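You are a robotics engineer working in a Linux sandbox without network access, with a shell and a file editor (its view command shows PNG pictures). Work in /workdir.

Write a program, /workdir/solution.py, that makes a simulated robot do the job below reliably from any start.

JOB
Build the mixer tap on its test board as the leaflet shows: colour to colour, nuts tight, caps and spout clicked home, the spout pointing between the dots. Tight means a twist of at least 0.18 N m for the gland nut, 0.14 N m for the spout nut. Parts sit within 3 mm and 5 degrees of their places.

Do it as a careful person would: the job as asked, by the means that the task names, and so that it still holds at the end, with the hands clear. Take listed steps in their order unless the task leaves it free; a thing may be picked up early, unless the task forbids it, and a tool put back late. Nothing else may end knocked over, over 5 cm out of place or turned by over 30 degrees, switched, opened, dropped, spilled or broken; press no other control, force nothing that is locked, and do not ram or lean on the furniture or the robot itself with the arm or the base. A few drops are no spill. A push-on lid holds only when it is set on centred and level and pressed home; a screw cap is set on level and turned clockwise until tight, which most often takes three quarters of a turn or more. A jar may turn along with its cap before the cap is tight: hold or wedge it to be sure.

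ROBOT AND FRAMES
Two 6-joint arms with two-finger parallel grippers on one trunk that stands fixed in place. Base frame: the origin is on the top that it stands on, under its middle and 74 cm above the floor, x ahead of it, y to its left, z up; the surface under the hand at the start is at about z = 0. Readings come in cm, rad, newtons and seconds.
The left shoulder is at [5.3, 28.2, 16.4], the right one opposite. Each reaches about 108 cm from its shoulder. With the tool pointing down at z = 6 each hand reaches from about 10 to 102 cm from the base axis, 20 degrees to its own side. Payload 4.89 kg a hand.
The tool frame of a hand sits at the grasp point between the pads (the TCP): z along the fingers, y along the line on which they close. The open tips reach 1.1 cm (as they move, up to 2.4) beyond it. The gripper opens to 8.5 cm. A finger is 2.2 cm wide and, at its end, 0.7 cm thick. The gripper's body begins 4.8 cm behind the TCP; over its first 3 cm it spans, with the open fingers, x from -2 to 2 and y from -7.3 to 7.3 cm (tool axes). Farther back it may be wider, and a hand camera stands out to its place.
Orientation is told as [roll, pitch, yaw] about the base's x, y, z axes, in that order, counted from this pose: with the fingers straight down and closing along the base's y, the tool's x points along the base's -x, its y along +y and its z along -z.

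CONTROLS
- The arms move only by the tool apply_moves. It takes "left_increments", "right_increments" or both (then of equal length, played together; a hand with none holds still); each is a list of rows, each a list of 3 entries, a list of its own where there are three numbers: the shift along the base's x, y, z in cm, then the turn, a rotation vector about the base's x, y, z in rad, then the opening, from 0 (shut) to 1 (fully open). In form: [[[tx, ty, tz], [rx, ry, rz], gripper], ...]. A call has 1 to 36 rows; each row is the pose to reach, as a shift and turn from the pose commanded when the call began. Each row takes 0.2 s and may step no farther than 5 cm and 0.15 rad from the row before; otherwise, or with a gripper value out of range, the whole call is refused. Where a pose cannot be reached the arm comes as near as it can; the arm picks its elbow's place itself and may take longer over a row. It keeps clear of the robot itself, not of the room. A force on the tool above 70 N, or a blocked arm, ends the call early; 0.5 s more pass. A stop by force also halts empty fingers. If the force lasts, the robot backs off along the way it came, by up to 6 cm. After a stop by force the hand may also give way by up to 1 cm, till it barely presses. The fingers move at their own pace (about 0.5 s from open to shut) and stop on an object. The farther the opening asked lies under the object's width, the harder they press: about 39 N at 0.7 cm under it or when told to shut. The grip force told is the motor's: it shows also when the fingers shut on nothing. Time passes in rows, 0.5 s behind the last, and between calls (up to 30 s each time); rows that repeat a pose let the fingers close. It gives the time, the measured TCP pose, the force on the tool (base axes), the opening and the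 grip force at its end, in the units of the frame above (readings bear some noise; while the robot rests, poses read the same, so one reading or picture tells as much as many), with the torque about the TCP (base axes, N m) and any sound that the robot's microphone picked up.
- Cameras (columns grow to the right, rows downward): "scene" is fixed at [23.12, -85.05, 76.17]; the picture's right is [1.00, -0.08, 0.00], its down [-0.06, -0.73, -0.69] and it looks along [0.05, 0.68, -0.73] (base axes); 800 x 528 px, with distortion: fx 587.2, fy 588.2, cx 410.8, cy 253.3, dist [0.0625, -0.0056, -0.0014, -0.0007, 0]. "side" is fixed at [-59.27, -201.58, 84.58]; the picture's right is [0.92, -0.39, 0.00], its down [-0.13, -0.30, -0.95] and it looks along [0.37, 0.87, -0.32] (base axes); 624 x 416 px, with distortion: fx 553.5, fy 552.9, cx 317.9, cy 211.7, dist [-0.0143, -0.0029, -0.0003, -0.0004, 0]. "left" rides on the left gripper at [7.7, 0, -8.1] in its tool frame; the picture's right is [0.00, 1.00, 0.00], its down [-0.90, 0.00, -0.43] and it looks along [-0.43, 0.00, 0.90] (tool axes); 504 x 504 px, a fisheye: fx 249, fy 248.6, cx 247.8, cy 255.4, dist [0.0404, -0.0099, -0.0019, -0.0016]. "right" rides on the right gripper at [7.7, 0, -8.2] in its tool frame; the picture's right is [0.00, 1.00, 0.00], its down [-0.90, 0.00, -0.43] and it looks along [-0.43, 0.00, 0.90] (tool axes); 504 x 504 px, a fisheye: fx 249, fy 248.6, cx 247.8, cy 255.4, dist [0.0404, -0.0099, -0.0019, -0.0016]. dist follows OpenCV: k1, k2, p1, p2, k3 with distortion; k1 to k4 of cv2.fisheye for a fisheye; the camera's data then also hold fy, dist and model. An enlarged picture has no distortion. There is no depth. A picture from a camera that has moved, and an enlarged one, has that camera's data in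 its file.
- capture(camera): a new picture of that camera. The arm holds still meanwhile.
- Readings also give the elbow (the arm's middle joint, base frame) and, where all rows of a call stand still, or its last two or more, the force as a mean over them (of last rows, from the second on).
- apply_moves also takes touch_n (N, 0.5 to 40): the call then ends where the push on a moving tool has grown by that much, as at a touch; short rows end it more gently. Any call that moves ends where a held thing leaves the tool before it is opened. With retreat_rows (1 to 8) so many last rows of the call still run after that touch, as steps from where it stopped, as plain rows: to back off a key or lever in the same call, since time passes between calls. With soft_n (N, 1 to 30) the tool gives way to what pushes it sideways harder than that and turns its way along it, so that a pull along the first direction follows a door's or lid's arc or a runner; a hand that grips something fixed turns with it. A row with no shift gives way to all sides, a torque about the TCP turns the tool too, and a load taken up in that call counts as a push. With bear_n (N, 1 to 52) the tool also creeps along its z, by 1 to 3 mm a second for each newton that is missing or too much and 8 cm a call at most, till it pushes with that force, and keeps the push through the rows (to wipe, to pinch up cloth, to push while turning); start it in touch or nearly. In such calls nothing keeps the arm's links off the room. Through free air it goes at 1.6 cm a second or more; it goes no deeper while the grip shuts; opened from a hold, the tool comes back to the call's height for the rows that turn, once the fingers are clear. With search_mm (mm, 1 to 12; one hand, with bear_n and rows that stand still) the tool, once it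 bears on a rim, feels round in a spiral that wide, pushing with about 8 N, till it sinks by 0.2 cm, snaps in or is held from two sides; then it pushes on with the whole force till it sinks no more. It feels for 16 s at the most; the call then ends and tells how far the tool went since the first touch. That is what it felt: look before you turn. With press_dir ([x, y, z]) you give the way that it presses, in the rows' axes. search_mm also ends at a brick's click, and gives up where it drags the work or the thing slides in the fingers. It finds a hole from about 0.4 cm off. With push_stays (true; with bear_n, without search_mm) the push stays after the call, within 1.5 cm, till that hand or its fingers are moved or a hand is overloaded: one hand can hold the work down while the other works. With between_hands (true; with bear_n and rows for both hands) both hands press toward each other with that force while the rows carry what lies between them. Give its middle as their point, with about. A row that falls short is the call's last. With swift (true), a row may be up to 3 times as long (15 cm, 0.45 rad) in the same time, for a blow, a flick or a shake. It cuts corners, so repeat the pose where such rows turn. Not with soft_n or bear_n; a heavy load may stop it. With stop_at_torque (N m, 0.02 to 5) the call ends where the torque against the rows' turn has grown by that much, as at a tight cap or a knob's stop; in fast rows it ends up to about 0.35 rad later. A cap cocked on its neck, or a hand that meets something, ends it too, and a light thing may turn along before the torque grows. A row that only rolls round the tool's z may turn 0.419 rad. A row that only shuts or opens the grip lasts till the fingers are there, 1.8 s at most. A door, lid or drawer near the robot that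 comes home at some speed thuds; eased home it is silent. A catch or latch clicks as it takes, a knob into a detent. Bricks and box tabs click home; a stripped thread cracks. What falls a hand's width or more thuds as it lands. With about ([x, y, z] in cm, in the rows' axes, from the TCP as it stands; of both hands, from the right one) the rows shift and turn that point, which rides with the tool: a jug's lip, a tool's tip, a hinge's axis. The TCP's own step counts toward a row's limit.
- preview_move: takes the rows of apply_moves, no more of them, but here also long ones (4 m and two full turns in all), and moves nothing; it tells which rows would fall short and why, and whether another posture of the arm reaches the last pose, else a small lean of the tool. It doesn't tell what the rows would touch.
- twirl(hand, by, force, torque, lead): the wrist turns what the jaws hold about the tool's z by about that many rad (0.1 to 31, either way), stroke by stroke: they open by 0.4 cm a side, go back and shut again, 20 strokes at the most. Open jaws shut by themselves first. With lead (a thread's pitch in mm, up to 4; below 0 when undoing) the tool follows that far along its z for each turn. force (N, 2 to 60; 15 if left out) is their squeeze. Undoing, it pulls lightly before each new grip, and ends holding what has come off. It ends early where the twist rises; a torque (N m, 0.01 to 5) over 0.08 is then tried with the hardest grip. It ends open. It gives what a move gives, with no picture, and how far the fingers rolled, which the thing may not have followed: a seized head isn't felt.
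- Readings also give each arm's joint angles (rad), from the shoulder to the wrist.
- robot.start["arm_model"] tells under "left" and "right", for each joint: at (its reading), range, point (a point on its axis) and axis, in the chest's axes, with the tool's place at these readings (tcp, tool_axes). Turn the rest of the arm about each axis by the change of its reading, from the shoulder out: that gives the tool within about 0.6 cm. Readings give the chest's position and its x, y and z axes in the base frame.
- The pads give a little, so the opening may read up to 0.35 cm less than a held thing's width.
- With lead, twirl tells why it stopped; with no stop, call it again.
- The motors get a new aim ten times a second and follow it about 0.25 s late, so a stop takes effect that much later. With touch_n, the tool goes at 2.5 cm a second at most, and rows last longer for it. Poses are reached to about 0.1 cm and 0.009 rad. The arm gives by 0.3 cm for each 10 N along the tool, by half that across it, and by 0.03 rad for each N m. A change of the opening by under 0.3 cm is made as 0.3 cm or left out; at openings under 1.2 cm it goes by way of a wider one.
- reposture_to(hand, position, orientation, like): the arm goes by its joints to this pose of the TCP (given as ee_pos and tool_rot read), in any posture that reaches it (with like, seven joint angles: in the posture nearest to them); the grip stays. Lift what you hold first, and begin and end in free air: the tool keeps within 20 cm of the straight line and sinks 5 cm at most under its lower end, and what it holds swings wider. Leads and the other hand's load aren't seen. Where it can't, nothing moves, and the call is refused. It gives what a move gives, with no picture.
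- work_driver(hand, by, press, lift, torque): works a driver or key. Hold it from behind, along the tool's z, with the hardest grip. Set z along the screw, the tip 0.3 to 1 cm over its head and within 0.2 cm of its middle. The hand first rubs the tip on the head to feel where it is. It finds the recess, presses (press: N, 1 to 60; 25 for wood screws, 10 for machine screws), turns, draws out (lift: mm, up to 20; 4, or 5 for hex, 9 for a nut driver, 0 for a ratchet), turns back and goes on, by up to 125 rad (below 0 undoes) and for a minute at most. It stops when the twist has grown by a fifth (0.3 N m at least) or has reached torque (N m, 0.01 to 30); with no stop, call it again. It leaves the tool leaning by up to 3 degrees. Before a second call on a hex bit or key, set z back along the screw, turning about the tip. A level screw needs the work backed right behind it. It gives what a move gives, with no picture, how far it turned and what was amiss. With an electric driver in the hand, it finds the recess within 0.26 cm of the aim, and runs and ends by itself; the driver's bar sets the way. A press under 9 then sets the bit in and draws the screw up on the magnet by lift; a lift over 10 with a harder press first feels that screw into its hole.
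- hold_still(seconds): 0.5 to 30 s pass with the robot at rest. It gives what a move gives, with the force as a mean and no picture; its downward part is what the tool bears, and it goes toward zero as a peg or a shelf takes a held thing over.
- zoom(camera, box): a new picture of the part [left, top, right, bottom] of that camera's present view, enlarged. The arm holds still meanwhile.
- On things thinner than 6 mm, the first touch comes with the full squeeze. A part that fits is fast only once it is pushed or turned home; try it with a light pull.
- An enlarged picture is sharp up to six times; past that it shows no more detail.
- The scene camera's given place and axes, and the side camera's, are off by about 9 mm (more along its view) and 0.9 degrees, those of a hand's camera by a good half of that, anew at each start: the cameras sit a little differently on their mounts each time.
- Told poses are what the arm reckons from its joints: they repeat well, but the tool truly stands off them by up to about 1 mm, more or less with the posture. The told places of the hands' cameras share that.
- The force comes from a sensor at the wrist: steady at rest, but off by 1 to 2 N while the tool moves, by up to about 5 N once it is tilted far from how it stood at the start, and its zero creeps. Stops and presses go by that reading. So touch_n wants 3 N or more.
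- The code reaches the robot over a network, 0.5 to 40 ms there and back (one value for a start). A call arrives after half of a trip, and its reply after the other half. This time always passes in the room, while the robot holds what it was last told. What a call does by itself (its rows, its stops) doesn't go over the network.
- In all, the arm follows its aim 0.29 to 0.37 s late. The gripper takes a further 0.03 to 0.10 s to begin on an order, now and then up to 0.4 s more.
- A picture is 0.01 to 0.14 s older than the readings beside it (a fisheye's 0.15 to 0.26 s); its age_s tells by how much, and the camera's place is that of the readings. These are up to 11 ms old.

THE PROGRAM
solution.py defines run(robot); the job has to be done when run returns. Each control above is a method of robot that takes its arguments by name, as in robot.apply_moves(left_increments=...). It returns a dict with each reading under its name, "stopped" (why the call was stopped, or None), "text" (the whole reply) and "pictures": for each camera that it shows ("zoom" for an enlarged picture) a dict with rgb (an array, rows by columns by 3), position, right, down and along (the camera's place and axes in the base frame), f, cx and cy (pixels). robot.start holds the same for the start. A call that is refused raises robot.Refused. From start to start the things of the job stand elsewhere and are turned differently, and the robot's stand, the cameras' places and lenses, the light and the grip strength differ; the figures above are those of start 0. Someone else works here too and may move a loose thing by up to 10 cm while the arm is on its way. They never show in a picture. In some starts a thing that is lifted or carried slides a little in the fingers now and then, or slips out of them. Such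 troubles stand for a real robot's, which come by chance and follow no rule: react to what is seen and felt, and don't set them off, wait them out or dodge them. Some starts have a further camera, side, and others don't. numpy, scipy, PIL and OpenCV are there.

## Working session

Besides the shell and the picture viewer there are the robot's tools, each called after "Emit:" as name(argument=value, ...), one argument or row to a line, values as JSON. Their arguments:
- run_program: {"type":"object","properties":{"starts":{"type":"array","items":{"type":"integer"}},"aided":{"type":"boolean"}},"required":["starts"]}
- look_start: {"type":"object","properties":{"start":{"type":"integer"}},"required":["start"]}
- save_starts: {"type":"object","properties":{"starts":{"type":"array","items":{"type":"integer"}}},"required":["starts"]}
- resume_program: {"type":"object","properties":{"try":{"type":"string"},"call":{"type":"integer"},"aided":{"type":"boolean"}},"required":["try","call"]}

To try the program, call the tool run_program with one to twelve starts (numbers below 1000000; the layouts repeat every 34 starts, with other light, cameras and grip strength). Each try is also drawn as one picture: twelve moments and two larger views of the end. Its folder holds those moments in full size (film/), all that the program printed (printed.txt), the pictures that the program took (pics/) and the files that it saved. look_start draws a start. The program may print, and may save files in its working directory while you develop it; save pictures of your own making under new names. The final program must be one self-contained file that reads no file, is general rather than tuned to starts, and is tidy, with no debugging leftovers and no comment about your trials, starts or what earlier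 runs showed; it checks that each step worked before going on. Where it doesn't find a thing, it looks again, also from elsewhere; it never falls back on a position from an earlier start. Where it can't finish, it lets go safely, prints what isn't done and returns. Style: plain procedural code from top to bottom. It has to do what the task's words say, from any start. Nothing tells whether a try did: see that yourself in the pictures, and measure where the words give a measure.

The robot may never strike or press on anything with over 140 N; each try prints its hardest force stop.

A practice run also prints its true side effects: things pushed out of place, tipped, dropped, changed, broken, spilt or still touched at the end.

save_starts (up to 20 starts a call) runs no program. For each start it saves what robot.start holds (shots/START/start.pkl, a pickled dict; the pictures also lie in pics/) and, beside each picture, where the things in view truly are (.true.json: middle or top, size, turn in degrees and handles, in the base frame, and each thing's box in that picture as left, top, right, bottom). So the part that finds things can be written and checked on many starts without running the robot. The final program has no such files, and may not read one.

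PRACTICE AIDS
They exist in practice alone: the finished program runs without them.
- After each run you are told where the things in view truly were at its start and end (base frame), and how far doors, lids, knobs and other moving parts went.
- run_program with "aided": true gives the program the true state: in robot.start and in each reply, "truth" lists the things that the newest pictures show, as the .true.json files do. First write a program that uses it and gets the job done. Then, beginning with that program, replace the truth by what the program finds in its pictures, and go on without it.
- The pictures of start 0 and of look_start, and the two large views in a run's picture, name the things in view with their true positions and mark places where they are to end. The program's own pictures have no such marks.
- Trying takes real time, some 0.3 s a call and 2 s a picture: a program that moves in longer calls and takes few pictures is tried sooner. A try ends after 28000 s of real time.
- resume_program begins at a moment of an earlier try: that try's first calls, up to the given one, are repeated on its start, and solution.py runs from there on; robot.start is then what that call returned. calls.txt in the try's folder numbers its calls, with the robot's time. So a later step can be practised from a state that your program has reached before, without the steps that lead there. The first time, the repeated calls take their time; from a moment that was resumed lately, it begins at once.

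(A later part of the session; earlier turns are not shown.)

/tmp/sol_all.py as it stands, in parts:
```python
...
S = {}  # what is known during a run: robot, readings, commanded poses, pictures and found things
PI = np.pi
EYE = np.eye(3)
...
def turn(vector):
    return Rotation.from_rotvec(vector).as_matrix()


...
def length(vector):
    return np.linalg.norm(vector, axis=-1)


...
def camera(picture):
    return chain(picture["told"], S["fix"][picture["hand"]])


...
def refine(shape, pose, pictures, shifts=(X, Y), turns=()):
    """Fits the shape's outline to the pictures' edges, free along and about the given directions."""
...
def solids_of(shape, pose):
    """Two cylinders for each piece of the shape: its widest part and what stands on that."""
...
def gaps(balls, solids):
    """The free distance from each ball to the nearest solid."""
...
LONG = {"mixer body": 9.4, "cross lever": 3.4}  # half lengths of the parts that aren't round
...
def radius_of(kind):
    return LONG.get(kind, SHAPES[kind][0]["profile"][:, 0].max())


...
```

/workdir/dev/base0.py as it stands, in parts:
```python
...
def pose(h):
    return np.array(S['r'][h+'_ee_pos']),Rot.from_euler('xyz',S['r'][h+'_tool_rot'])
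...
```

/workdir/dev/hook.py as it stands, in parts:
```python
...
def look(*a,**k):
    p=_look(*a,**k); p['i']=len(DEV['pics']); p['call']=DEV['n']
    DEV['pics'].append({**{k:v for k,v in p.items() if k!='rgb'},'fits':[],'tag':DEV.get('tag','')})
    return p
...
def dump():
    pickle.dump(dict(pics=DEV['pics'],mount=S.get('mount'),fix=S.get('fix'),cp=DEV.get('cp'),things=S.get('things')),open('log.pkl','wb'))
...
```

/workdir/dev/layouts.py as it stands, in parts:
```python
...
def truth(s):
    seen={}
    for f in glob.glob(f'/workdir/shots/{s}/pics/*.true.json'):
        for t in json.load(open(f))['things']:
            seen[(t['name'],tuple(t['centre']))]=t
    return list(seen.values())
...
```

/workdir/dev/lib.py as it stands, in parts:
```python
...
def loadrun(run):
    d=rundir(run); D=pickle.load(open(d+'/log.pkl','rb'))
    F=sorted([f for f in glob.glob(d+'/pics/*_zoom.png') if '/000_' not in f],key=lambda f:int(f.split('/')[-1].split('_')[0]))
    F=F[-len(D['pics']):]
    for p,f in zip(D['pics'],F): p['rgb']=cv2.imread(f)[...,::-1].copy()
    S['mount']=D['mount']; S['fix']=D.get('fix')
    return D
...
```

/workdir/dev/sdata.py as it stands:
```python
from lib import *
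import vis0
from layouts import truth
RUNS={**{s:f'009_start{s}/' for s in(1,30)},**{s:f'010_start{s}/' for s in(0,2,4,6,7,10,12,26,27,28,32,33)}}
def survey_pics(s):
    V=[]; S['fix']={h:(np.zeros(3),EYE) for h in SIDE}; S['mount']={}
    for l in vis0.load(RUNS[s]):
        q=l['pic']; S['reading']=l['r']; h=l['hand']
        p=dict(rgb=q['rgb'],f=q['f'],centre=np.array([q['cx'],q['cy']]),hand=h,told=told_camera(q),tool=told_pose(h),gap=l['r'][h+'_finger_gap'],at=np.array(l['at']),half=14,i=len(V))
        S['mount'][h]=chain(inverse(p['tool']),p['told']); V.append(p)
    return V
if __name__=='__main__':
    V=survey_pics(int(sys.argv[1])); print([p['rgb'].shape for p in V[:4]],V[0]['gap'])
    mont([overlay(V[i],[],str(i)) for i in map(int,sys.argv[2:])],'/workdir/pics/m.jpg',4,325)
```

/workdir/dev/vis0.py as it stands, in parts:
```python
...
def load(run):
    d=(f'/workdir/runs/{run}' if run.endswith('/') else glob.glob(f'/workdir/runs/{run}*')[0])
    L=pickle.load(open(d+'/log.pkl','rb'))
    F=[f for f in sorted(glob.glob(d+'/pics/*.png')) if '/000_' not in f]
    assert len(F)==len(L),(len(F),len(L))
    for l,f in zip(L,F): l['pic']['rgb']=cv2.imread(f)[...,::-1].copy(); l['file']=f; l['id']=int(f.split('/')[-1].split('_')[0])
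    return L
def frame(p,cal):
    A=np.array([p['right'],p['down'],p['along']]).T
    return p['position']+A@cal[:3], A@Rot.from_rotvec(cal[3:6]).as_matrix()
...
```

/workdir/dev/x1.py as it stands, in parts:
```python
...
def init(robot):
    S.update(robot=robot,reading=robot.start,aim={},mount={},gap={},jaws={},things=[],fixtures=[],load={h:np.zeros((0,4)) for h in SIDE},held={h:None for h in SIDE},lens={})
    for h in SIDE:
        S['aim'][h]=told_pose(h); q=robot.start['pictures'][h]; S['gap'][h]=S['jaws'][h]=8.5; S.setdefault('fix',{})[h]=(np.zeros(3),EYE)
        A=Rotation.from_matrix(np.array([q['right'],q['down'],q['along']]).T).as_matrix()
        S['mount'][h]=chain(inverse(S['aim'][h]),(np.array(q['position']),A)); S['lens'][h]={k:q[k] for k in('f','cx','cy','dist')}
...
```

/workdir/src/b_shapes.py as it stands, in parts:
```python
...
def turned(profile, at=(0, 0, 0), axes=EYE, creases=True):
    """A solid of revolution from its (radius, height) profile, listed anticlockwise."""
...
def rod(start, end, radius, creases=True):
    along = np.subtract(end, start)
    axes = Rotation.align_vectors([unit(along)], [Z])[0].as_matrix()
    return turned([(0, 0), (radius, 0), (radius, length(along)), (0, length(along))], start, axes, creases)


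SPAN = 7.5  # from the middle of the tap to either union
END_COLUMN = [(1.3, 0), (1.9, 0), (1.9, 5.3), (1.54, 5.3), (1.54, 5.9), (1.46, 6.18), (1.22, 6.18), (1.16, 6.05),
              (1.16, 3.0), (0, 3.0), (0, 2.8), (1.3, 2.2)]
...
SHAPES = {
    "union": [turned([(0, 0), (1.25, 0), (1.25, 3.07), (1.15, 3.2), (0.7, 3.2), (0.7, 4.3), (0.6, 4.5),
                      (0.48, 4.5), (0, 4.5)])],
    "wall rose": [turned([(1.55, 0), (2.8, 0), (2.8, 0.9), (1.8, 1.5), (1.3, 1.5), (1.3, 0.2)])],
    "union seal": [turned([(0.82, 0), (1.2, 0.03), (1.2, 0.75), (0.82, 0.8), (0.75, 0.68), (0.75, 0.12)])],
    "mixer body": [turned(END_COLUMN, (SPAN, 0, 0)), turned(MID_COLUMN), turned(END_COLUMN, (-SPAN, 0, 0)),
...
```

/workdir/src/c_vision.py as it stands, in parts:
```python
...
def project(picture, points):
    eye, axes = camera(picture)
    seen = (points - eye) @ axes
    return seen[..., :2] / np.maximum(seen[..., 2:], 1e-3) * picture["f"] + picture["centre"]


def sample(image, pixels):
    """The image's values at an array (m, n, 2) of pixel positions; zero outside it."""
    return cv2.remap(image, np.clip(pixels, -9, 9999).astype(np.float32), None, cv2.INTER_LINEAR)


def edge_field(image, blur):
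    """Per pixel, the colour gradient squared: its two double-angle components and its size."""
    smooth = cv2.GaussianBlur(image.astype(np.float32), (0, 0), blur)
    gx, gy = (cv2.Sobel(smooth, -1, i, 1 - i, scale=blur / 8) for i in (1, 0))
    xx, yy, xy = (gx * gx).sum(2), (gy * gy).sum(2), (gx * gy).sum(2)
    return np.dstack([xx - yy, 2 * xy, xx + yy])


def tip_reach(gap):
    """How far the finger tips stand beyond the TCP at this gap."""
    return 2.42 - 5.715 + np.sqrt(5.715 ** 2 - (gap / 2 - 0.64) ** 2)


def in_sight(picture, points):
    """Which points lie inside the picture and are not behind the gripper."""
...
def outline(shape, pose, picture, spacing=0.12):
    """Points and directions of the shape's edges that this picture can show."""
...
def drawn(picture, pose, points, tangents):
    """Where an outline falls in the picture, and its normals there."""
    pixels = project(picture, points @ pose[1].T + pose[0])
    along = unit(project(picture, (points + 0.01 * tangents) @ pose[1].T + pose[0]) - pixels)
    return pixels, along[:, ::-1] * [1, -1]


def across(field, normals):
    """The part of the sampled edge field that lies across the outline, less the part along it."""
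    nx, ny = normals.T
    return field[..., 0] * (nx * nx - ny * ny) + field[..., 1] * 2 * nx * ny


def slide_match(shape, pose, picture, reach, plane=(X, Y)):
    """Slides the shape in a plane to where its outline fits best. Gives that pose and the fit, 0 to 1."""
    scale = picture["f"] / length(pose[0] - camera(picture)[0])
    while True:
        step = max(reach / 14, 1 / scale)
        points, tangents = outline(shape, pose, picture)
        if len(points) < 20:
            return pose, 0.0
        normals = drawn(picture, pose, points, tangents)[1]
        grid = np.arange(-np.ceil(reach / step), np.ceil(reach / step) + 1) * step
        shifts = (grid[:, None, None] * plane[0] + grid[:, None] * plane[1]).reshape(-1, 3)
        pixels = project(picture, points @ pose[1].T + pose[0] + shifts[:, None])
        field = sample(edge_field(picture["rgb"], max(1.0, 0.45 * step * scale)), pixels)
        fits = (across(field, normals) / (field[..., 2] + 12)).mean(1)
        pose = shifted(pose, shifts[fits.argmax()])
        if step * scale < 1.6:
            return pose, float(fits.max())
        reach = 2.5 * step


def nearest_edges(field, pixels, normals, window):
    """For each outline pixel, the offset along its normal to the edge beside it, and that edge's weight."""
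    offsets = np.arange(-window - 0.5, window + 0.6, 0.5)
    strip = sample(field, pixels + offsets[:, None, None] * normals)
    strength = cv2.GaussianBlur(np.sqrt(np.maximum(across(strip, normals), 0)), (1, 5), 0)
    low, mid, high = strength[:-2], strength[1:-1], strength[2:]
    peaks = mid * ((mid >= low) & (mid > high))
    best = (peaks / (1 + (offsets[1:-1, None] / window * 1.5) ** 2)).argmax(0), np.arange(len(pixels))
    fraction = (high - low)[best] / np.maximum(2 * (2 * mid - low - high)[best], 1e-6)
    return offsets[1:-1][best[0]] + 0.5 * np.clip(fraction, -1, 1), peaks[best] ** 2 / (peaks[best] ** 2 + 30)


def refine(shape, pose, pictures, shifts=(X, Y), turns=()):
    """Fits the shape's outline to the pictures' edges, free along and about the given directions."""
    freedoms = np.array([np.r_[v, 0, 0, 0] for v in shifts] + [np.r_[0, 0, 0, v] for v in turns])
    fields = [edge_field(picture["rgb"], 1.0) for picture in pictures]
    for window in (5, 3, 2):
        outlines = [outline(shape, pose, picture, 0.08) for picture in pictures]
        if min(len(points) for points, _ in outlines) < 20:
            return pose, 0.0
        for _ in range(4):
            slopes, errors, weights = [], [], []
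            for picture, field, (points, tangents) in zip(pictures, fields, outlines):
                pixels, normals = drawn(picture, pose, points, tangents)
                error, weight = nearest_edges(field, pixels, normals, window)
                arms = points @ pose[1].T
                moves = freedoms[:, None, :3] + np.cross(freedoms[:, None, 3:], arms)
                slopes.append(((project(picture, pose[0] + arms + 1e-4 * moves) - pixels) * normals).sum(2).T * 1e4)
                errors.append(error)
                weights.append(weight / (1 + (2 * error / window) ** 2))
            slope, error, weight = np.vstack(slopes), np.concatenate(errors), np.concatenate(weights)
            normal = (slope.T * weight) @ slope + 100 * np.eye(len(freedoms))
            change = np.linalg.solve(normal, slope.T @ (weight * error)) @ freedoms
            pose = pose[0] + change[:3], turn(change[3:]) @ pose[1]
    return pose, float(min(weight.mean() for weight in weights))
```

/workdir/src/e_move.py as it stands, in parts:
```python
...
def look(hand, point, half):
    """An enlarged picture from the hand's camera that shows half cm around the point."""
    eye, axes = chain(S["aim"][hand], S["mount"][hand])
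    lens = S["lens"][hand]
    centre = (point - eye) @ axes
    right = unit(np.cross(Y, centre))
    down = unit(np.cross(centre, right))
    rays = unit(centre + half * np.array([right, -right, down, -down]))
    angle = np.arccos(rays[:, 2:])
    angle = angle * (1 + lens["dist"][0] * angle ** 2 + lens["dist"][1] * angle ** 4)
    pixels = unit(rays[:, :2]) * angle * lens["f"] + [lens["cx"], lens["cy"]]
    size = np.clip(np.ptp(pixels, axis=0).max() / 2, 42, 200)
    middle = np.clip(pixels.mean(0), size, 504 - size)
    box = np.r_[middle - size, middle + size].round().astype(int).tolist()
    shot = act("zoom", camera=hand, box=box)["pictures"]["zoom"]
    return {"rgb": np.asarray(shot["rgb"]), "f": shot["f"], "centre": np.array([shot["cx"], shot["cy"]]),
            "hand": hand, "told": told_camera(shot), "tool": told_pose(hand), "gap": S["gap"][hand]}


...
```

View /workdir/pics/m.jpg

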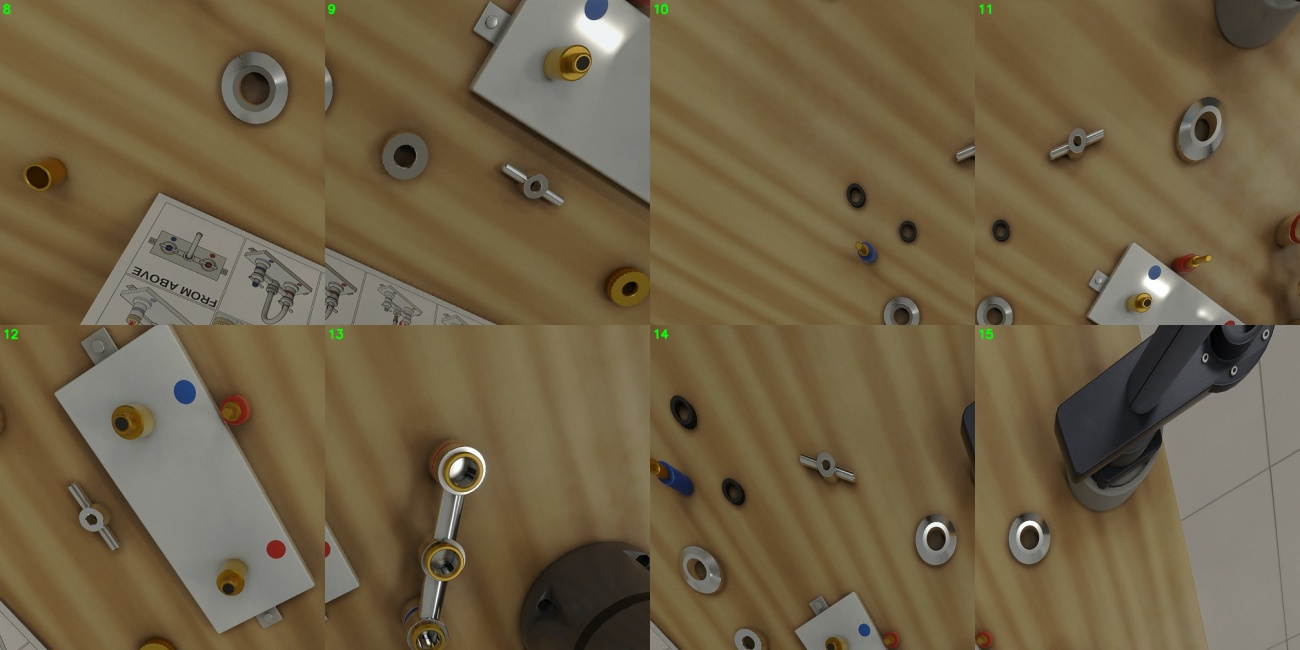

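```bash
cd /workdir && python - <<'E'
p='src/b_shapes.py'; s=open(p).read()
s=s.replace('''SPAN = 7.5''','''def frame(corners):
    """The straight edges that join these corners."""
    return [rod(a, b, 0.04, False) for a, b in zip(corners, corners[1:] + corners[:1])]


SPAN = 7.5''')
s=s.replace('''END_COLUMN = ''','''BOARD_TOP = 1.8
DOTS = [(-4.5, 0, BOARD_TOP), (-4.5, -2 * SPAN, BOARD_TOP)]  # the board's origin lies under its left union
UNION = [(0, 0), (1.25, 0), (1.25, 3.1), (1.15, 3.23), (0.7, 3.23), (0.7, 4.4), (0.6, 4.6), (0.48, 4.6), (0, 4.6)]
END_COLUMN = ''',1)
old=s[s.index('    "union": ['):s.index('    "wall rose"')]
s=s.replace(old,'''    "board": [turned(UNION, (0, y, BOARD_TOP)) for y in (0, -2 * SPAN)]
             + [turned([(0, 0), (0.9, 0)], dot) for dot in DOTS],
    "leaflet": frame([(0, 21, 0.3), (0, -21, 0.3), (14, -21, 26.6), (14, 21, 26.6)]),
    "union": [turned(UNION)],
''')
open(p,'w').write(s)
p='src/c_vision.py'; s=open(p).read()
s=s.replace('''def tip_reach(gap):''','''def edges_of(picture, blur):
    blur = round(2 * max(blur, 1.0)) / 2
    if blur not in picture["edges"]:
        picture["edges"][blur] = edge_field(picture["rgb"], blur)
    return picture["edges"][blur]


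def tip_reach(gap):''')
s=s.replace('edge_field(picture["rgb"], max(1.0, 0.45 * step * scale))','edges_of(picture, 0.45 * step * scale)').replace('[edge_field(picture["rgb"], 1.0) for','[edges_of(picture, 1.0) for')
s=s.replace('''def nearest_edges(''','''def spin_match(shape, pose, picture):
    """Turns the shape about the upright through its origin to where its outline fits best."""
    yaws = np.arange(-PI / 12, PI / 12, 0.02)
    trials = []
    for sector in np.arange(12) * PI / 6:
        points, tangents = outline(shape, (pose[0], turn(sector * Z) @ pose[1]), picture, 0.25)
        for axes in turn((sector + yaws)[:, None] * Z) @ pose[1] if len(points) else ():
            pixels, normals = drawn(picture, (pose[0], axes), points, tangents)
            field = sample(edges_of(picture, 1.5), pixels[None])
            trials.append(((across(field, normals) / (field[..., 2] + 12) - 0.15).sum(), axes))
    return pose[0], max(trials, key=lambda trial: trial[0], default=pose)[1]


def nearest_edges(''')
open(p,'w').write(s)
p='src/e_move.py'; s=open(p).read()
s=s.replace('''"gap": S["gap"][hand]}''','''"gap": S["gap"][hand],
            "at": np.array(point), "half": half, "edges": {}}''')
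open(p,'w').write(s)
E
sed -i "s/half=14,i=len(V))/half=14,i=len(V),edges={})/" dev/sdata.py
sed -i "s/p\['rgb'\]=cv2.imread(f)\[...,::-1\].copy()/p['rgb']=cv2.imread(f)[...,::-1].copy(); p['edges']={}/" dev/lib.py
sed -i "s/for k,v in p.items() if k!='rgb'/for k,v in p.items() if k not in('rgb','edges')/" dev/hook.py
cat > src/f_find.py <<'E'
# ---------------------------------------------------------------- finding things

# the circles (radius, height) by which each standing thing is first noticed from above
RINGS = {
    "board": [(1.2, 5.0), (0.5, 6.4)], "stand": [(2.62, 3.1)],
    "wall rose": [(2.8, 0.9), (1.8, 1.5), (1.3, 1.5)], "union seal": [(1.2, 0.8), (0.77, 0.8)],
    "mixer body": [(1.9, 5.3), (1.56, 6.2), (1.3, 6.2)], "cartridge": [(1.1, 3.0), (0.7, 4.4)],
    "gland nut": [(1.87, 1.5), (0.82, 1.5)], "spout bush": [(1.18, 3.1), (0.98, 3.1)],
    "spout ring": [(1.57, 0.8), (1.27, 0.8)], "spout nut": [(1.97, 2.0), (1.0, 2.0)],
    "valve cover": [(2.3, 0.9), (1.3, 2.0), (0.77, 2.0)], "cross lever": [(1.08, 1.8), (0.52, 1.8)],
    "index cap": [(0.95, 0.9)],
}
GRAIN = 1 / 12  # cm for each pixel of a view from above


def ring_map(field, radius):
    """How well a circle of this radius fits about each pixel of an edge field."""
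    y, x = np.mgrid[-1:1:(2 * int(radius / GRAIN) + 7) * 1j, -1:1:(2 * int(radius / GRAIN) + 7) * 1j]
    band = np.exp(-(np.hypot(x, y) * (len(x) // 2) - radius / GRAIN) ** 2)
    waves = np.cos(2 * np.arctan2(y, x)), np.sin(2 * np.arctan2(y, x))
    return sum(cv2.filter2D(field[..., i] / (field[..., 2] + 20), -1, band * waves[i] / band.sum()) for i in (0, 1))


def candidates(picture, kinds):
    """Yields (kind, place) wherever the picture shows the circles of one of these kinds."""
    size = int(2.3 * picture["half"] / GRAIN)
    corner = picture["at"][:2] - size * GRAIN / 2
    square = np.float32([(0, 0), (size, 0), (size, size), (0, size)])
    fields = {}
    for height in {z for kind in kinds for _, z in RINGS[kind]}:
        pixels = project(picture, np.c_[corner + square * GRAIN, np.full(4, height)])
        view = cv2.warpPerspective(picture["rgb"], cv2.getPerspectiveTransform(np.float32(pixels), square),
                                   (size, size), borderMode=cv2.BORDER_REPLICATE)
        fields[height] = edge_field(view, 0.8)
    for kind in kinds:
        fits = np.mean([ring_map(fields[z], radius) for radius, z in RINGS[kind]], 0)
        peaks = np.argwhere((fits == cv2.dilate(fits, np.ones((25, 25)))) & (fits > 0.25))
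        for row, column in sorted(peaks, key=lambda peak: -fits[tuple(peak)])[:5]:
            yield kind, np.r_[corner + GRAIN * np.array([column, row]), 0], fits[row, column]


E
cat > dev/t13.py <<'E'
from sdata import *
cv2.setNumThreads(1)
def job(s):
    V=survey_pics(s); out=[]; t0=time.time()
    for p in V:
        for kind,place,r in candidates(p,RINGS):
            sh=SHAPES[kind]; core=[sh[1]] if kind=='mixer body' else sh[:1]
            if not in_sight(p,(place+RINGS[kind][0][1]*Z)[None])[0]: continue
            q,f=slide_match(core,(place,EYE),p,.3)
            out.append((kind,p['i'],q[0],r,f,len(outline(core,q,p)[0])))
        p['edges']={}
    print(s,len(out),time.time()-t0); return out
if __name__=='__main__':
    from multiprocessing import Pool
    pickle.dump(dict(zip(RUNS,Pool(2).map(job,RUNS))),open('/tmp/cand.pkl','wb'))
E
OMP_NUM_THREADS=1 python dev/t13.py | tr '\n' ';'
```

```text
1 1347 20.596835136413574;30 1321 20.469036102294922;4 1204 20.09429144859314;6 1329 19.578166007995605;12 1315 19.5217342376709;26 1266 19.394227027893066;32 1309 19.438280820846558;33 1355 20.170005559921265;0 1337 20.614250898361206;2 1396 20.61530351638794;7 1390 20.721750736236572;10 1262 19.5589702129364;27 1199 19.355576753616333;28 1342 19.98253059387207;
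```

```bash
cd /workdir && cat > dev/t14.py <<'E'
from sdata import *
C=pickle.load(open('/tmp/cand.pkl','rb'))
from collections import defaultdict
good=defaultdict(list); best=defaultdict(list); conf=defaultdict(lambda:defaultdict(float))
for s,out in C.items():
    T=[(t['name'].replace('red ','').replace('blue ',''),np.array(t['centre'])) for t in truth(s)]
    for k,c in T:
        m=[(o[4],o[3]) for o in out if o[0]==k and length(o[2][:2]-c[:2])<1.8]
        good[k]+=m; best[k].append(max(m,default=(0,0))[0])
    for o in out:
        k,c=min(T,key=lambda t:length(t[1][:2]-o[2][:2])-(7 if 'body' in t[0] else 0)); d=length(c[:2]-o[2][:2])
        if k==o[0] and d<1.8: continue
        k=k if d<(11 if 'body' in k else 4) else '-'
        conf[o[0]][k]=max(conf[o[0]][k],o[4])
for k in RINGS:
    g=np.array(good[k]).reshape(-1,2)
    print(k,len(g),len(best[k]),*( (np.percentile(g[:,0],[5,25,50]).round(2),np.percentile(g[:,1],[5,25,50]).round(2),np.sort(best[k])[:3].round(2)) if len(g) else ()),[(a,round(b,2)) for a,b in sorted(conf[k].items(),key=lambda x:-x[1])[:4]])
E
python dev/t14.py
```

```text
board 0 0 [('-', 0.89), ('union seal', 0.85), ('mixer body', 0.85), ('cartridge', 0.84)]
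stand 0 0 [('wall rose', 0.97), ('-', 0.91), ('mixer body', 0.82), ('valve cover', 0.75)]
wall rose 104 28 [0.73 0.78 0.82] [0.43 0.67 0.73] [0.   0.78 0.8 ] [('-', 0.6), ('mixer body', 0.59), ('valve cover', 0.58), ('spout ring', 0.53)]
union seal 108 28 [0.76 0.81 0.84] [0.54 0.69 0.72] [0.79 0.82 0.82] [('valve cover', 0.97), ('cartridge', 0.94), ('-', 0.9), ('spout bush', 0.9)]
mixer body 37 14 [0.58 0.67 0.73] [0.46 0.65 0.7 ] [0.65 0.7  0.73] [('mixer body', 0.87), ('spout ring', 0.81), ('union seal', 0.71), ('gland nut', 0.69)]
cartridge 95 28 [0.57 0.71 0.75] [0.34 0.48 0.53] [0.68 0.7  0.71] [('-', 0.82), ('union seal', 0.81), ('cartridge', 0.79), ('mixer body', 0.73)]
gland nut 112 28 [0.83 0.89 0.91] [0.63 0.83 0.89] [0.85 0.9  0.91] [('-', 0.94), ('mixer body', 0.86), ('spout ring', 0.83), ('wall rose', 0.64)]
spout bush 56 14 [0.66 0.79 0.83] [0.51 0.77 0.8 ] [0.83 0.83 0.84] [('-', 0.89), ('union seal', 0.88), ('index cap', 0.87), ('mixer body', 0.87)]
spout ring 59 14 [0.85 0.91 0.92] [0.48 0.83 0.86] [0.91 0.91 0.92] [('mixer body', 0.95), ('union seal', 0.93), ('-', 0.93), ('wall rose', 0.9)]
spout nut 0 0 [('-', 0.94), ('gland nut', 0.89), ('mixer body', 0.86), ('spout ring', 0.78)]
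valve cover 110 28 [0.67 0.74 0.78] [0.44 0.66 0.71] [0.75 0.77 0.78] [('-', 0.68), ('mixer body', 0.67), ('gland nut', 0.64), ('wall rose', 0.63)]
cross lever 116 28 [0.5  0.59 0.64] [0.54 0.68 0.75] [0.52 0.58 0.63] [('union seal', 0.88), ('-', 0.84), ('cartridge', 0.8), ('valve cover', 0.8)]
index cap 58 14 [0.76 0.82 0.85] [0.59 0.79 0.81] [0.84 0.86 0.86] [('mixer body', 0.98), ('-', 0.98), ('spout bush', 0.95), ('gland nut', 0.95)]
```

```bash
cd /workdir && cat > dev/t15.py <<'E'
from sdata import *
C=pickle.load(open('/tmp/cand.pkl','rb'))
from collections import defaultdict
SW={'wall rose':(1.55,1.5),'union seal':(1,.8),'mixer body':(1.42,6.2),'cartridge':(1.0,2.6),'gland nut':(1.35,1.45),'spout bush':(1.08,3.1),'spout ring':(1.41,.7),'valve cover':(1.03,2),'cross lever':(.8,1.8),'index cap':(.4,1.1)}
def shade(p,c,r,z):
    a=np.arange(24)*PI/12; P=c+np.c_[r*np.cos(a),r*np.sin(a),0*a+z]
    return np.median(sample(p['rgb'],project(p,P)[None])[0],0)
D=defaultdict(list)
for s,out in C.items():
    V=survey_pics(s)
    for t in truth(s):
        k=t['name'].replace('red ','').replace('blue ','')
        for o in out:
            if o[0]==k and length(o[2][:2]-t['centre'][:2])<1.8 and o[4]>.55:
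                c=shade(V[o[1]],o[2],*SW[k]); w=shade(V[o[1]],o[2],radius_of(k)*(k not in LONG)+(2 if k in LONG else 0)+1.2,0)
                f=lambda c:[(c[0]-c[1])/(c.max()+10),(c[1]-c[2])/(c.max()+10),c.max()/(w.max()+1),c.max()]
                D[t['name']].append(f(c)); D['wood'].append(f(w))
np.set_printoptions(precision=2)
for k,v in D.items(): print(k,*np.percentile(v,[2,50,98],axis=0).T)
E
python dev/t15.py
```

```text
mixer body [0.07 0.16 0.24] [0.3  0.44 0.53] [0.73 1.29 2.12] [ 69.52 134.   247.78]
wood [0.05 0.15 0.24] [0.18 0.26 0.31] [0.99 0.99 0.99] [ 92.  127.  159.5]
wall rose [-0.07  0.03  0.11] [-0.02  0.05  0.13] [0.35 0.93 1.86] [ 48.   127.   253.94]
union seal [-0.05  0.04  0.12] [0.   0.06 0.14] [0.25 0.33 0.37] [28.06 44.   58.76]
red cartridge [0.43 0.56 0.65] [0.09 0.15 0.19] [0.84 0.94 1.04] [ 90.6  117.   144.12]
valve cover [-0.07  0.02  0.08] [-0.01  0.06  0.13] [0.56 0.99 2.04] [ 67.55 128.25 255.  ]
cross lever [-0.07  0.01  0.08] [0.   0.06 0.12] [0.53 0.96 1.96] [ 66.04 126.   255.  ]
blue cartridge [-0.18 -0.11  0.03] [-0.42 -0.29 -0.16] [0.54 0.73 0.92] [ 61.44  90.5  113.64]
spout bush [0.09 0.19 0.26] [0.33 0.46 0.53] [0.89 1.03 1.93] [106.54 128.5  232.9 ]
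spout ring [-0.58 -0.48 -0.36] [0.36 0.42 0.48] [0.38 0.85 0.97] [ 43.3  113.   134.84]
gland nut [0.01 0.19 0.25] [0.38 0.53 0.59] [0.94 1.11 1.85] [107.66 141.5  254.89]
red index cap [0.42 0.63 0.68] [0.03 0.06 0.08] [1.11 1.15 1.23] [107.14 153.   187.72]
```

```bash
cd /workdir && cat > src/f_find.py <<'E'
# ---------------------------------------------------------------- finding things

# the circles (radius, height) by which each standing thing is first noticed from above
RINGS = {
    "board": [(1.2, 5.0), (0.5, 6.4)], "stand": [(2.62, 3.1)],
    "wall rose": [(2.8, 0.9), (1.8, 1.5), (1.3, 1.5)], "union seal": [(1.2, 0.8), (0.77, 0.8)],
    "mixer body": [(1.9, 5.3), (1.56, 6.2), (1.3, 6.2)], "cartridge": [(1.1, 3.0), (0.7, 4.4)],
    "gland nut": [(1.87, 1.5), (0.82, 1.5)], "spout bush": [(1.18, 3.1), (0.98, 3.1)],
    "spout ring": [(1.57, 0.8), (1.27, 0.8)], "spout nut": [(1.97, 2.0), (1.0, 2.0)],
    "valve cover": [(2.3, 0.9), (1.3, 2.0), (0.77, 2.0)], "cross lever": [(1.08, 1.8), (0.52, 1.8)],
    "index cap": [(0.95, 0.9)],
}
# the colours that each thing may show on circles (radius, height); the first is taken as its own
SWATCHES = {
    "board": [(0.95, 5.0, "brass"), (3.0, BOARD_TOP, "grey")], "stand": [(2.0, 3.1, "grey")],
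    "wall rose": [(1.55, 1.5, "grey black")], "union seal": [(1.0, 0.8, "black")],
    "mixer body": [(1.42, 6.2, "brass wood")], "cartridge": [(1.0, 2.6, "red blue"), (0.2, 6.8, "brass wood")],
    "gland nut": [(1.35, 1.45, "brass")], "spout bush": [(1.08, 3.1, "brass")],
    "spout ring": [(1.41, 0.7, "green")], "spout nut": [(1.5, 2.0, "grey black")],
    "valve cover": [(1.03, 2.0, "grey black")], "cross lever": [(0.8, 1.8, "grey black")],
    "index cap": [(0.7, 1.1, "red blue"), (0.25, 1.1, "red blue")],
}
# red less green and green less blue, as shares of the brightness
HUES = {"red": (0.56, 0.1), "blue": (-0.12, -0.28), "green": (-0.48, 0.42), "brass": (0.18, 0.4),
        "wood": (0.15, 0.25), "grey": (0.02, 0.05)}
GRAIN = 1 / 12  # cm for each pixel of a view from above


def circle(radius, height):
    return turn(np.arange(24)[:, None] * PI / 12 * Z) @ [radius, 0, height]


def colour_at(picture, pose, points):
    """The name of the colour that the picture shows at these points of a thing."""
    red, green, blue = shade = np.median(sample(picture["rgb"], project(picture, points @ pose[1].T + pose[0])[None])[0], 0)
    hue = np.array([red - green, green - blue]) / (shade.max() + 10)
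    name = min(HUES, key=lambda name: length(hue - HUES[name]))
    return "black" if name == "grey" and shade.max() < 0.5 * np.median(picture["rgb"][::8, ::8].max(2)) else name


def ring_map(field, radius):
    """How well a circle of this radius fits about each pixel of an edge field."""
    reach = int(radius / GRAIN) + 3
    y, x = np.mgrid[-reach:reach + 1, -reach:reach + 1]
    band = np.exp(-(np.hypot(x, y) - radius / GRAIN) ** 2)
    waves = np.cos(2 * np.arctan2(y, x)), np.sin(2 * np.arctan2(y, x))
    return sum(cv2.filter2D(field[..., i] / (field[..., 2] + 20), -1, band * waves[i] / band.sum()) for i in (0, 1))


def candidates(picture, kinds):
    """Yields (kind, place) wherever the picture shows the circles of one of these kinds."""
    size = int(2.3 * picture["half"] / GRAIN)
    corner = picture["at"][:2] - size * GRAIN / 2
    square = np.float32([(0, 0), (size, 0), (size, size), (0, size)])
    fields = {}
    for height in {z for kind in kinds for _, z in RINGS[kind]}:
        pixels = project(picture, np.c_[corner + square * GRAIN, np.full(4, height)])
        view = cv2.warpPerspective(picture["rgb"], cv2.getPerspectiveTransform(np.float32(pixels), square),
                                   (size, size), borderMode=cv2.BORDER_REPLICATE)
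        fields[height] = edge_field(view, 0.8)
    for kind in kinds:
        fits = np.mean([ring_map(fields[z], radius) for radius, z in RINGS[kind]], 0)
        peaks = np.argwhere((fits == cv2.dilate(fits, np.ones((25, 25)))) & (fits > 0.33))
        for row, column in sorted(peaks, key=lambda peak: -fits[tuple(peak)])[:12]:
            yield kind, np.r_[corner + GRAIN * np.array([column, row]), 0]


def sightings(picture, kinds):
    """The things of these kinds that the picture seems to show."""
    found = []
    for kind, place in candidates(picture, kinds):
        shape, pose = SHAPES[kind], (place, EYE)
        swatches = SWATCHES[kind] + [(RINGS[kind][0][0] + 1.5, 0, "wood brass")] * (kind != "board")
        colours = [colour_at(picture, pose, circle(radius, z)) for radius, z, _ in swatches]
        if (in_sight(picture, place + circle(*RINGS[kind][0])).mean() < 0.8
                or any(colour not in allowed for colour, (_, _, allowed) in zip(colours, swatches))):
            continue
        if len(shape) > 1:
            pose = refine(shape, spin_match(shape, pose, picture), [picture], turns=(Z,))[0]
        pose, fit = slide_match(shape, pose, picture, 0.3)
        if fit > 0.45:
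            found.append({"kind": kind, "shape": shape, "pose": pose, "colour": colours[0], "fit": fit,
                          "eye": camera(picture)[0], "proof": (fit - 0.4) * len(outline(shape, pose, picture)[0]) ** 0.5})
    return found


def hidden(eye, point, solids):
    """Whether the line of sight to the point passes through one of the solids."""
    line = np.linspace(point, eye, int(length(eye - point) / 0.3))
    return bool(solids) and gaps(np.c_[line, np.full(len(line), 0.2)], solids).min() < 0


def add_things(found):
    """Adds the sightings, the surest first, that nothing already known accounts for."""
    for thing in sorted(found, key=lambda thing: -thing["proof"]):
        solids = S["fixtures"] + [one for known in S["things"] for one in solids_of(known["shape"], known["pose"])]
        if not hidden(thing["eye"], thing["pose"][0] + RINGS[thing["kind"]][0][1] * Z, solids):
            S["things"].append(thing)


E
cat > dev/t13.py <<'E'
from sdata import *
cv2.setNumThreads(1)
def job(s):
    V=survey_pics(s); out=[]; t0=time.time()
    for p in V:
        f=sightings(p,RINGS); p['edges']={}
        for t in f: t['i']=p['i']
        out+=f
    print(s,len(out),round(time.time()-t0),end='; '); return out
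if __name__=='__main__':
    from multiprocessing import Pool
    if len(sys.argv)<2: pickle.dump(dict(zip(RUNS,Pool(2).map(job,RUNS))),open('/tmp/cand.pkl','wb'))
    C=pickle.load(open('/tmp/cand.pkl','rb')); print()
    N={k:2 if k in('wall rose','union seal','cartridge','gland nut','valve cover','cross lever','index cap') else 1 for k in RINGS}; F={k:[] for k in RINGS}
    for s,out in C.items():
        S['things']=[]; S['fixtures']=[]; add_things(out); T=[(t['name'].replace('red ','').replace('blue ',''),np.array(t['centre'])) for t in truth(s)]
        for k in RINGS:
            m=[t for t in S['things'] if t['kind']==k]; F[k]+=[t['fit'] for t in m[:N[k]]]
            miss=[c for kk,c in T if kk==k and not any(length(t['pose'][0][:2]-c[:2])<1.8 for t in m[:N[k]])]
            if len(m)!=N[k] or miss: print(s,k,miss,[(t['i'],*t['pose'][0][:2].round().tolist(),round(t['fit'],2)) for t in m])
    print({k:round(min(v),2) for k,v in F.items()})
E
OMP_NUM_THREADS=1 python dev/t13.py
```

```text
0 108 25; 2 141 28; 7 118 25; 10 108 25; 27 110 26; 28 122 26; 1 109 25; 30 106 23; 4 103 24; 6 109 25; 12 122 26; 26 110 26; 32 98 25; 33 112 25; 
1 stand [] [(10, 38.0, -12.0, 0.93), (16, 32.0, 64.0, 0.86), (15, 8.0, 14.0, 0.79)]
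1 union seal [] [(9, 43.0, -3.0, 0.86), (5, 51.0, -14.0, 0.86), (29, 50.0, -16.0, 0.79)]
1 cross lever [] [(11, 29.0, -16.0, 0.8), (12, 41.0, 14.0, 0.75), (29, 42.0, -4.0, 0.45)]
1 index cap [] [(23, 39.0, 36.0, 0.94), (21, 38.0, 47.0, 0.9), (27, 22.0, 12.0, 0.79), (31, 17.0, 12.0, 0.51), (22, 19.0, 8.0, 0.51), (22, 18.0, 14.0, 0.5), (31, 17.0, 6.0, 0.47)]
30 board [] [(28, 17.0, -13.0, 0.75), (11, 18.0, -12.0, 0.63)]
30 stand [] [(10, 35.0, -21.0, 0.88), (27, 21.0, 25.0, 0.84), (27, 33.0, 11.0, 0.75), (26, 28.0, -10.0, 0.52)]
30 wall rose [array([ -9.2, -54.9,   0.8])] [(10, 35.0, -22.0, 0.8)]
30 union seal [] [(0, 27.0, -71.0, 0.89), (3, 26.0, -51.0, 0.87), (6, 18.0, -34.0, 0.51)]
30 cartridge [array([ 17.7, -60.9,   3.5])] [(29, 36.0, -17.0, 0.78), (10, 36.0, -15.0, 0.77), (14, 35.0, -14.0, 0.76), (0, 18.0, -62.0, 0.73)]
30 cross lever [] [(1, 36.0, -63.0, 0.66), (7, 27.0, -34.0, 0.6), (2, 26.0, -52.0, 0.48)]
30 index cap [array([20.3, -1.4,  0.6])] [(31, 30.0, -5.0, 0.92), (14, 29.0, -4.0, 0.9), (14, 20.0, -0.0, 0.89), (26, 21.0, -2.0, 0.87), (6, 20.0, -59.0, 0.59)]
0 stand [] [(28, 19.0, -15.0, 0.93), (18, 37.0, 45.0, 0.87), (31, 18.0, -1.0, 0.85), (9, 49.0, 7.0, 0.47)]
0 mixer body [] [(13, 12.0, 18.0, 0.84), (26, 36.0, 14.0, 0.49)]
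0 spout nut [] [(29, 41.0, -7.0, 0.84), (14, 27.0, 7.0, 0.47)]
0 cross lever [] [(10, 44.0, -17.0, 0.76), (5, 49.0, -31.0, 0.71), (11, 27.0, -19.0, 0.49)]
0 index cap [array([47.6, 26.2,  0.6])] [(31, 27.0, -8.0, 0.97), (27, 31.0, 24.0, 0.92), (27, 48.0, 25.0, 0.84)]
2 board [] [(31, 27.0, 7.0, 0.81), (7, 28.0, -10.0, 0.52), (22, 28.0, 10.0, 0.5)]
2 stand [] [(18, 30.0, 45.0, 0.86), (5, 45.0, -29.0, 0.84), (28, 7.0, -22.0, 0.82)]
2 cross lever [array([ 20.9, -18.8,   0.9])] [(29, 41.0, -9.0, 0.76), (14, 40.0, -9.0, 0.75), (28, 22.0, -19.0, 0.73), (14, 21.0, -18.0, 0.63), (11, 36.0, -14.0, 0.54), (3, 21.0, -48.0, 0.46)]
2 index cap [] [(22, 41.0, 23.0, 0.93), (27, 30.0, 31.0, 0.9), (12, 40.0, 22.0, 0.86), (18, 28.0, 31.0, 0.85), (12, 29.0, 30.0, 0.8), (22, 39.0, 13.0, 0.56), (2, 19.0, -39.0, 0.53)]
4 stand [] [(8, 43.0, -10.0, 0.91), (16, 36.0, 59.0, 0.87), (15, 12.0, 2.0, 0.85), (20, 60.0, 36.0, 0.47)]
4 union seal [] [(7, 32.0, -14.0, 0.85), (10, 33.0, -23.0, 0.84), (14, 34.0, -15.0, 0.8)]
4 spout bush [] [(5, 58.0, -23.0, 0.83), (28, 17.0, -31.0, 0.6)]
4 spout nut [] [(24, 44.0, 1.0, 0.86), (14, 27.0, 7.0, 0.48)]
4 cross lever [] [(11, 20.0, -11.0, 0.77), (12, 41.0, 12.0, 0.75), (11, 33.0, -15.0, 0.45)]
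6 stand [] [(18, 36.0, 55.0, 0.85), (10, 36.0, -21.0, 0.83), (10, 25.0, -23.0, 0.77), (9, 39.0, 5.0, 0.45)]
6 cross lever [array([  5.1, -20.7,   0.9])] [(10, 47.0, -21.0, 0.71), (24, 47.0, -19.0, 0.68), (28, 6.0, -21.0, 0.68), (10, 45.0, -29.0, 0.49)]
6 index cap [] [(27, 39.0, 16.0, 0.95), (21, 47.0, 37.0, 0.9), (18, 46.0, 38.0, 0.8), (28, 23.0, -33.0, 0.49)]
7 stand [] [(2, 20.0, -48.0, 0.85), (18, 36.0, 41.0, 0.81), (5, 54.0, -34.0, 0.75)]
7 spout bush [] [(6, 36.0, -57.0, 0.88), (10, 39.0, -21.0, 0.73), (29, 37.0, -22.0, 0.69), (26, 32.0, 14.0, 0.45)]
7 spout nut [] [(29, 40.0, -13.0, 0.86), (27, 25.0, 18.0, 0.53)]
7 cross lever [] [(26, 38.0, 7.0, 0.75), (28, 8.0, -21.0, 0.69), (22, 38.0, 8.0, 0.68), (10, 28.0, -26.0, 0.46), (28, 27.0, -27.0, 0.46)]
7 index cap [array([33.8, 24. ,  0.6])] [(27, 45.0, 14.0, 0.94), (22, 45.0, 16.0, 0.92), (22, 35.0, 24.0, 0.92), (27, 35.0, 23.0, 0.91), (29, 44.0, -20.0, 0.52)]
10 stand [] [(18, 36.0, 49.0, 0.86), (7, 43.0, -20.0, 0.77), (30, 11.0, 5.0, 0.74), (14, 20.0, 7.0, 0.72)]
10 mixer body [] [(13, 8.0, 22.0, 0.7), (29, 19.0, -10.0, 0.53)]
10 spout bush [] [(14, 24.0, -3.0, 0.85), (11, 20.0, -10.0, 0.65)]
12 stand [] [(10, 37.0, -16.0, 0.9), (16, 36.0, 59.0, 0.87), (28, 10.0, -24.0, 0.82), (22, 39.0, 25.0, 0.6)]
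12 mixer body [] [(13, 18.0, 26.0, 0.79), (22, 30.0, 36.0, 0.49)]
12 spout nut [] [(12, 40.0, 15.0, 0.87), (14, 27.0, 8.0, 0.46)]
12 cross lever [] [(26, 28.0, -5.0, 0.76), (27, 48.0, 21.0, 0.77), (10, 29.0, -13.0, 0.5)]
12 index cap [] [(22, 45.0, 29.0, 0.95), (22, 43.0, 37.0, 0.92), (28, 24.0, -33.0, 0.5)]
26 stand [] [(27, 25.0, 35.0, 0.86), (2, 22.0, -47.0, 0.76), (30, 7.0, -13.0, 0.68), (26, 30.0, 1.0, 0.58)]
26 spout bush [] [(6, 22.0, -32.0, 0.83), (7, 40.0, -25.0, 0.79), (10, 23.0, -31.0, 0.55)]
26 index cap [] [(14, 20.0, 11.0, 0.94), (26, 31.0, 16.0, 0.86), (15, 17.0, -3.0, 0.87)]
27 stand [] [(30, 14.0, -13.0, 0.88), (16, 36.0, 59.0, 0.82), (12, 23.0, 18.0, 0.82)]
27 mixer body [] [(23, 29.0, 60.0, 0.78), (22, 44.0, 8.0, 0.47)]
27 spout bush [] [(14, 16.0, 7.0, 0.9), (14, 38.0, 1.0, 0.68)]
27 spout nut [] [(9, 45.0, 7.0, 0.86), (14, 27.0, 7.0, 0.48)]
27 cross lever [] [(8, 51.0, -4.0, 0.77), (5, 60.0, -23.0, 0.74), (11, 39.0, -6.0, 0.53), (10, 33.0, -10.0, 0.47)]
28 board [] [(26, 32.0, 13.0, 0.83), (9, 32.0, 12.0, 0.66)]
28 stand [] [(6, 37.0, -39.0, 0.89), (15, 13.0, 1.0, 0.88), (18, 35.0, 50.0, 0.85), (22, 31.0, 26.0, 0.59)]
28 cartridge [] [(26, 38.0, 6.0, 0.82), (10, 28.0, -31.0, 0.79), (9, 38.0, 5.0, 0.74)]
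28 spout nut [] [(29, 41.0, -11.0, 0.84), (26, 22.0, 13.0, 0.52)]
28 cross lever [] [(10, 29.0, -15.0, 0.77), (5, 60.0, -18.0, 0.73), (30, 12.0, -16.0, 0.55)]
28 index cap [] [(23, 40.0, 29.0, 0.94), (27, 42.0, 19.0, 0.88), (9, 42.0, 17.0, 0.81), (3, 27.0, -33.0, 0.49)]
32 board [] [(26, 31.0, 13.0, 0.82), (22, 32.0, 14.0, 0.46)]
32 stand [] [(18, 36.0, 49.0, 0.86), (4, 51.0, -40.0, 0.81), (28, 6.0, -22.0, 0.79)]
32 cross lever [] [(6, 40.0, -29.0, 0.75), (22, 22.0, 12.0, 0.73), (7, 29.0, -37.0, 0.54)]
32 index cap [] [(22, 42.0, 21.0, 0.92), (20, 48.0, 25.0, 0.86), (7, 41.0, -13.0, 0.5)]
33 board [] [(26, 32.0, 13.0, 0.86), (22, 32.0, 15.0, 0.49)]
33 stand [] [(18, 35.0, 50.0, 0.87), (7, 39.0, -28.0, 0.86), (5, 55.0, -27.0, 0.75)]
33 union seal [] [(8, 46.0, -15.0, 0.9), (10, 35.0, -38.0, 0.87), (3, 36.0, -39.0, 0.86)]
33 spout bush [] [(25, 42.0, 8.0, 0.88), (31, 39.0, 1.0, 0.67), (14, 37.0, 3.0, 0.65)]
33 spout ring [] [(12, 38.0, 2.0, 0.93), (31, 40.0, 2.0, 0.92)]
33 cross lever [] [(10, 24.0, -14.0, 0.74), (29, 43.0, -7.0, 0.73), (8, 42.0, -6.0, 0.65), (7, 46.0, -16.0, 0.47)]
33 index cap [] [(23, 33.0, 29.0, 0.93), (25, 52.0, 18.0, 0.87), (29, 28.0, -2.0, 0.76), (12, 50.0, 18.0, 0.65)]
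{'board': 0.74, 'stand': 0.85, 'wall rose': 0.78, 'union seal': 0.79, 'mixer body': 0.67, 'cartridge': 0.68, 'gland nut': 0.85, 'spout bush': 0.83, 'spout ring': 0.91, 'spout nut': 0.84, 'valve cover': 0.75, 'cross lever': 0.59, 'index cap': 0.86}
```

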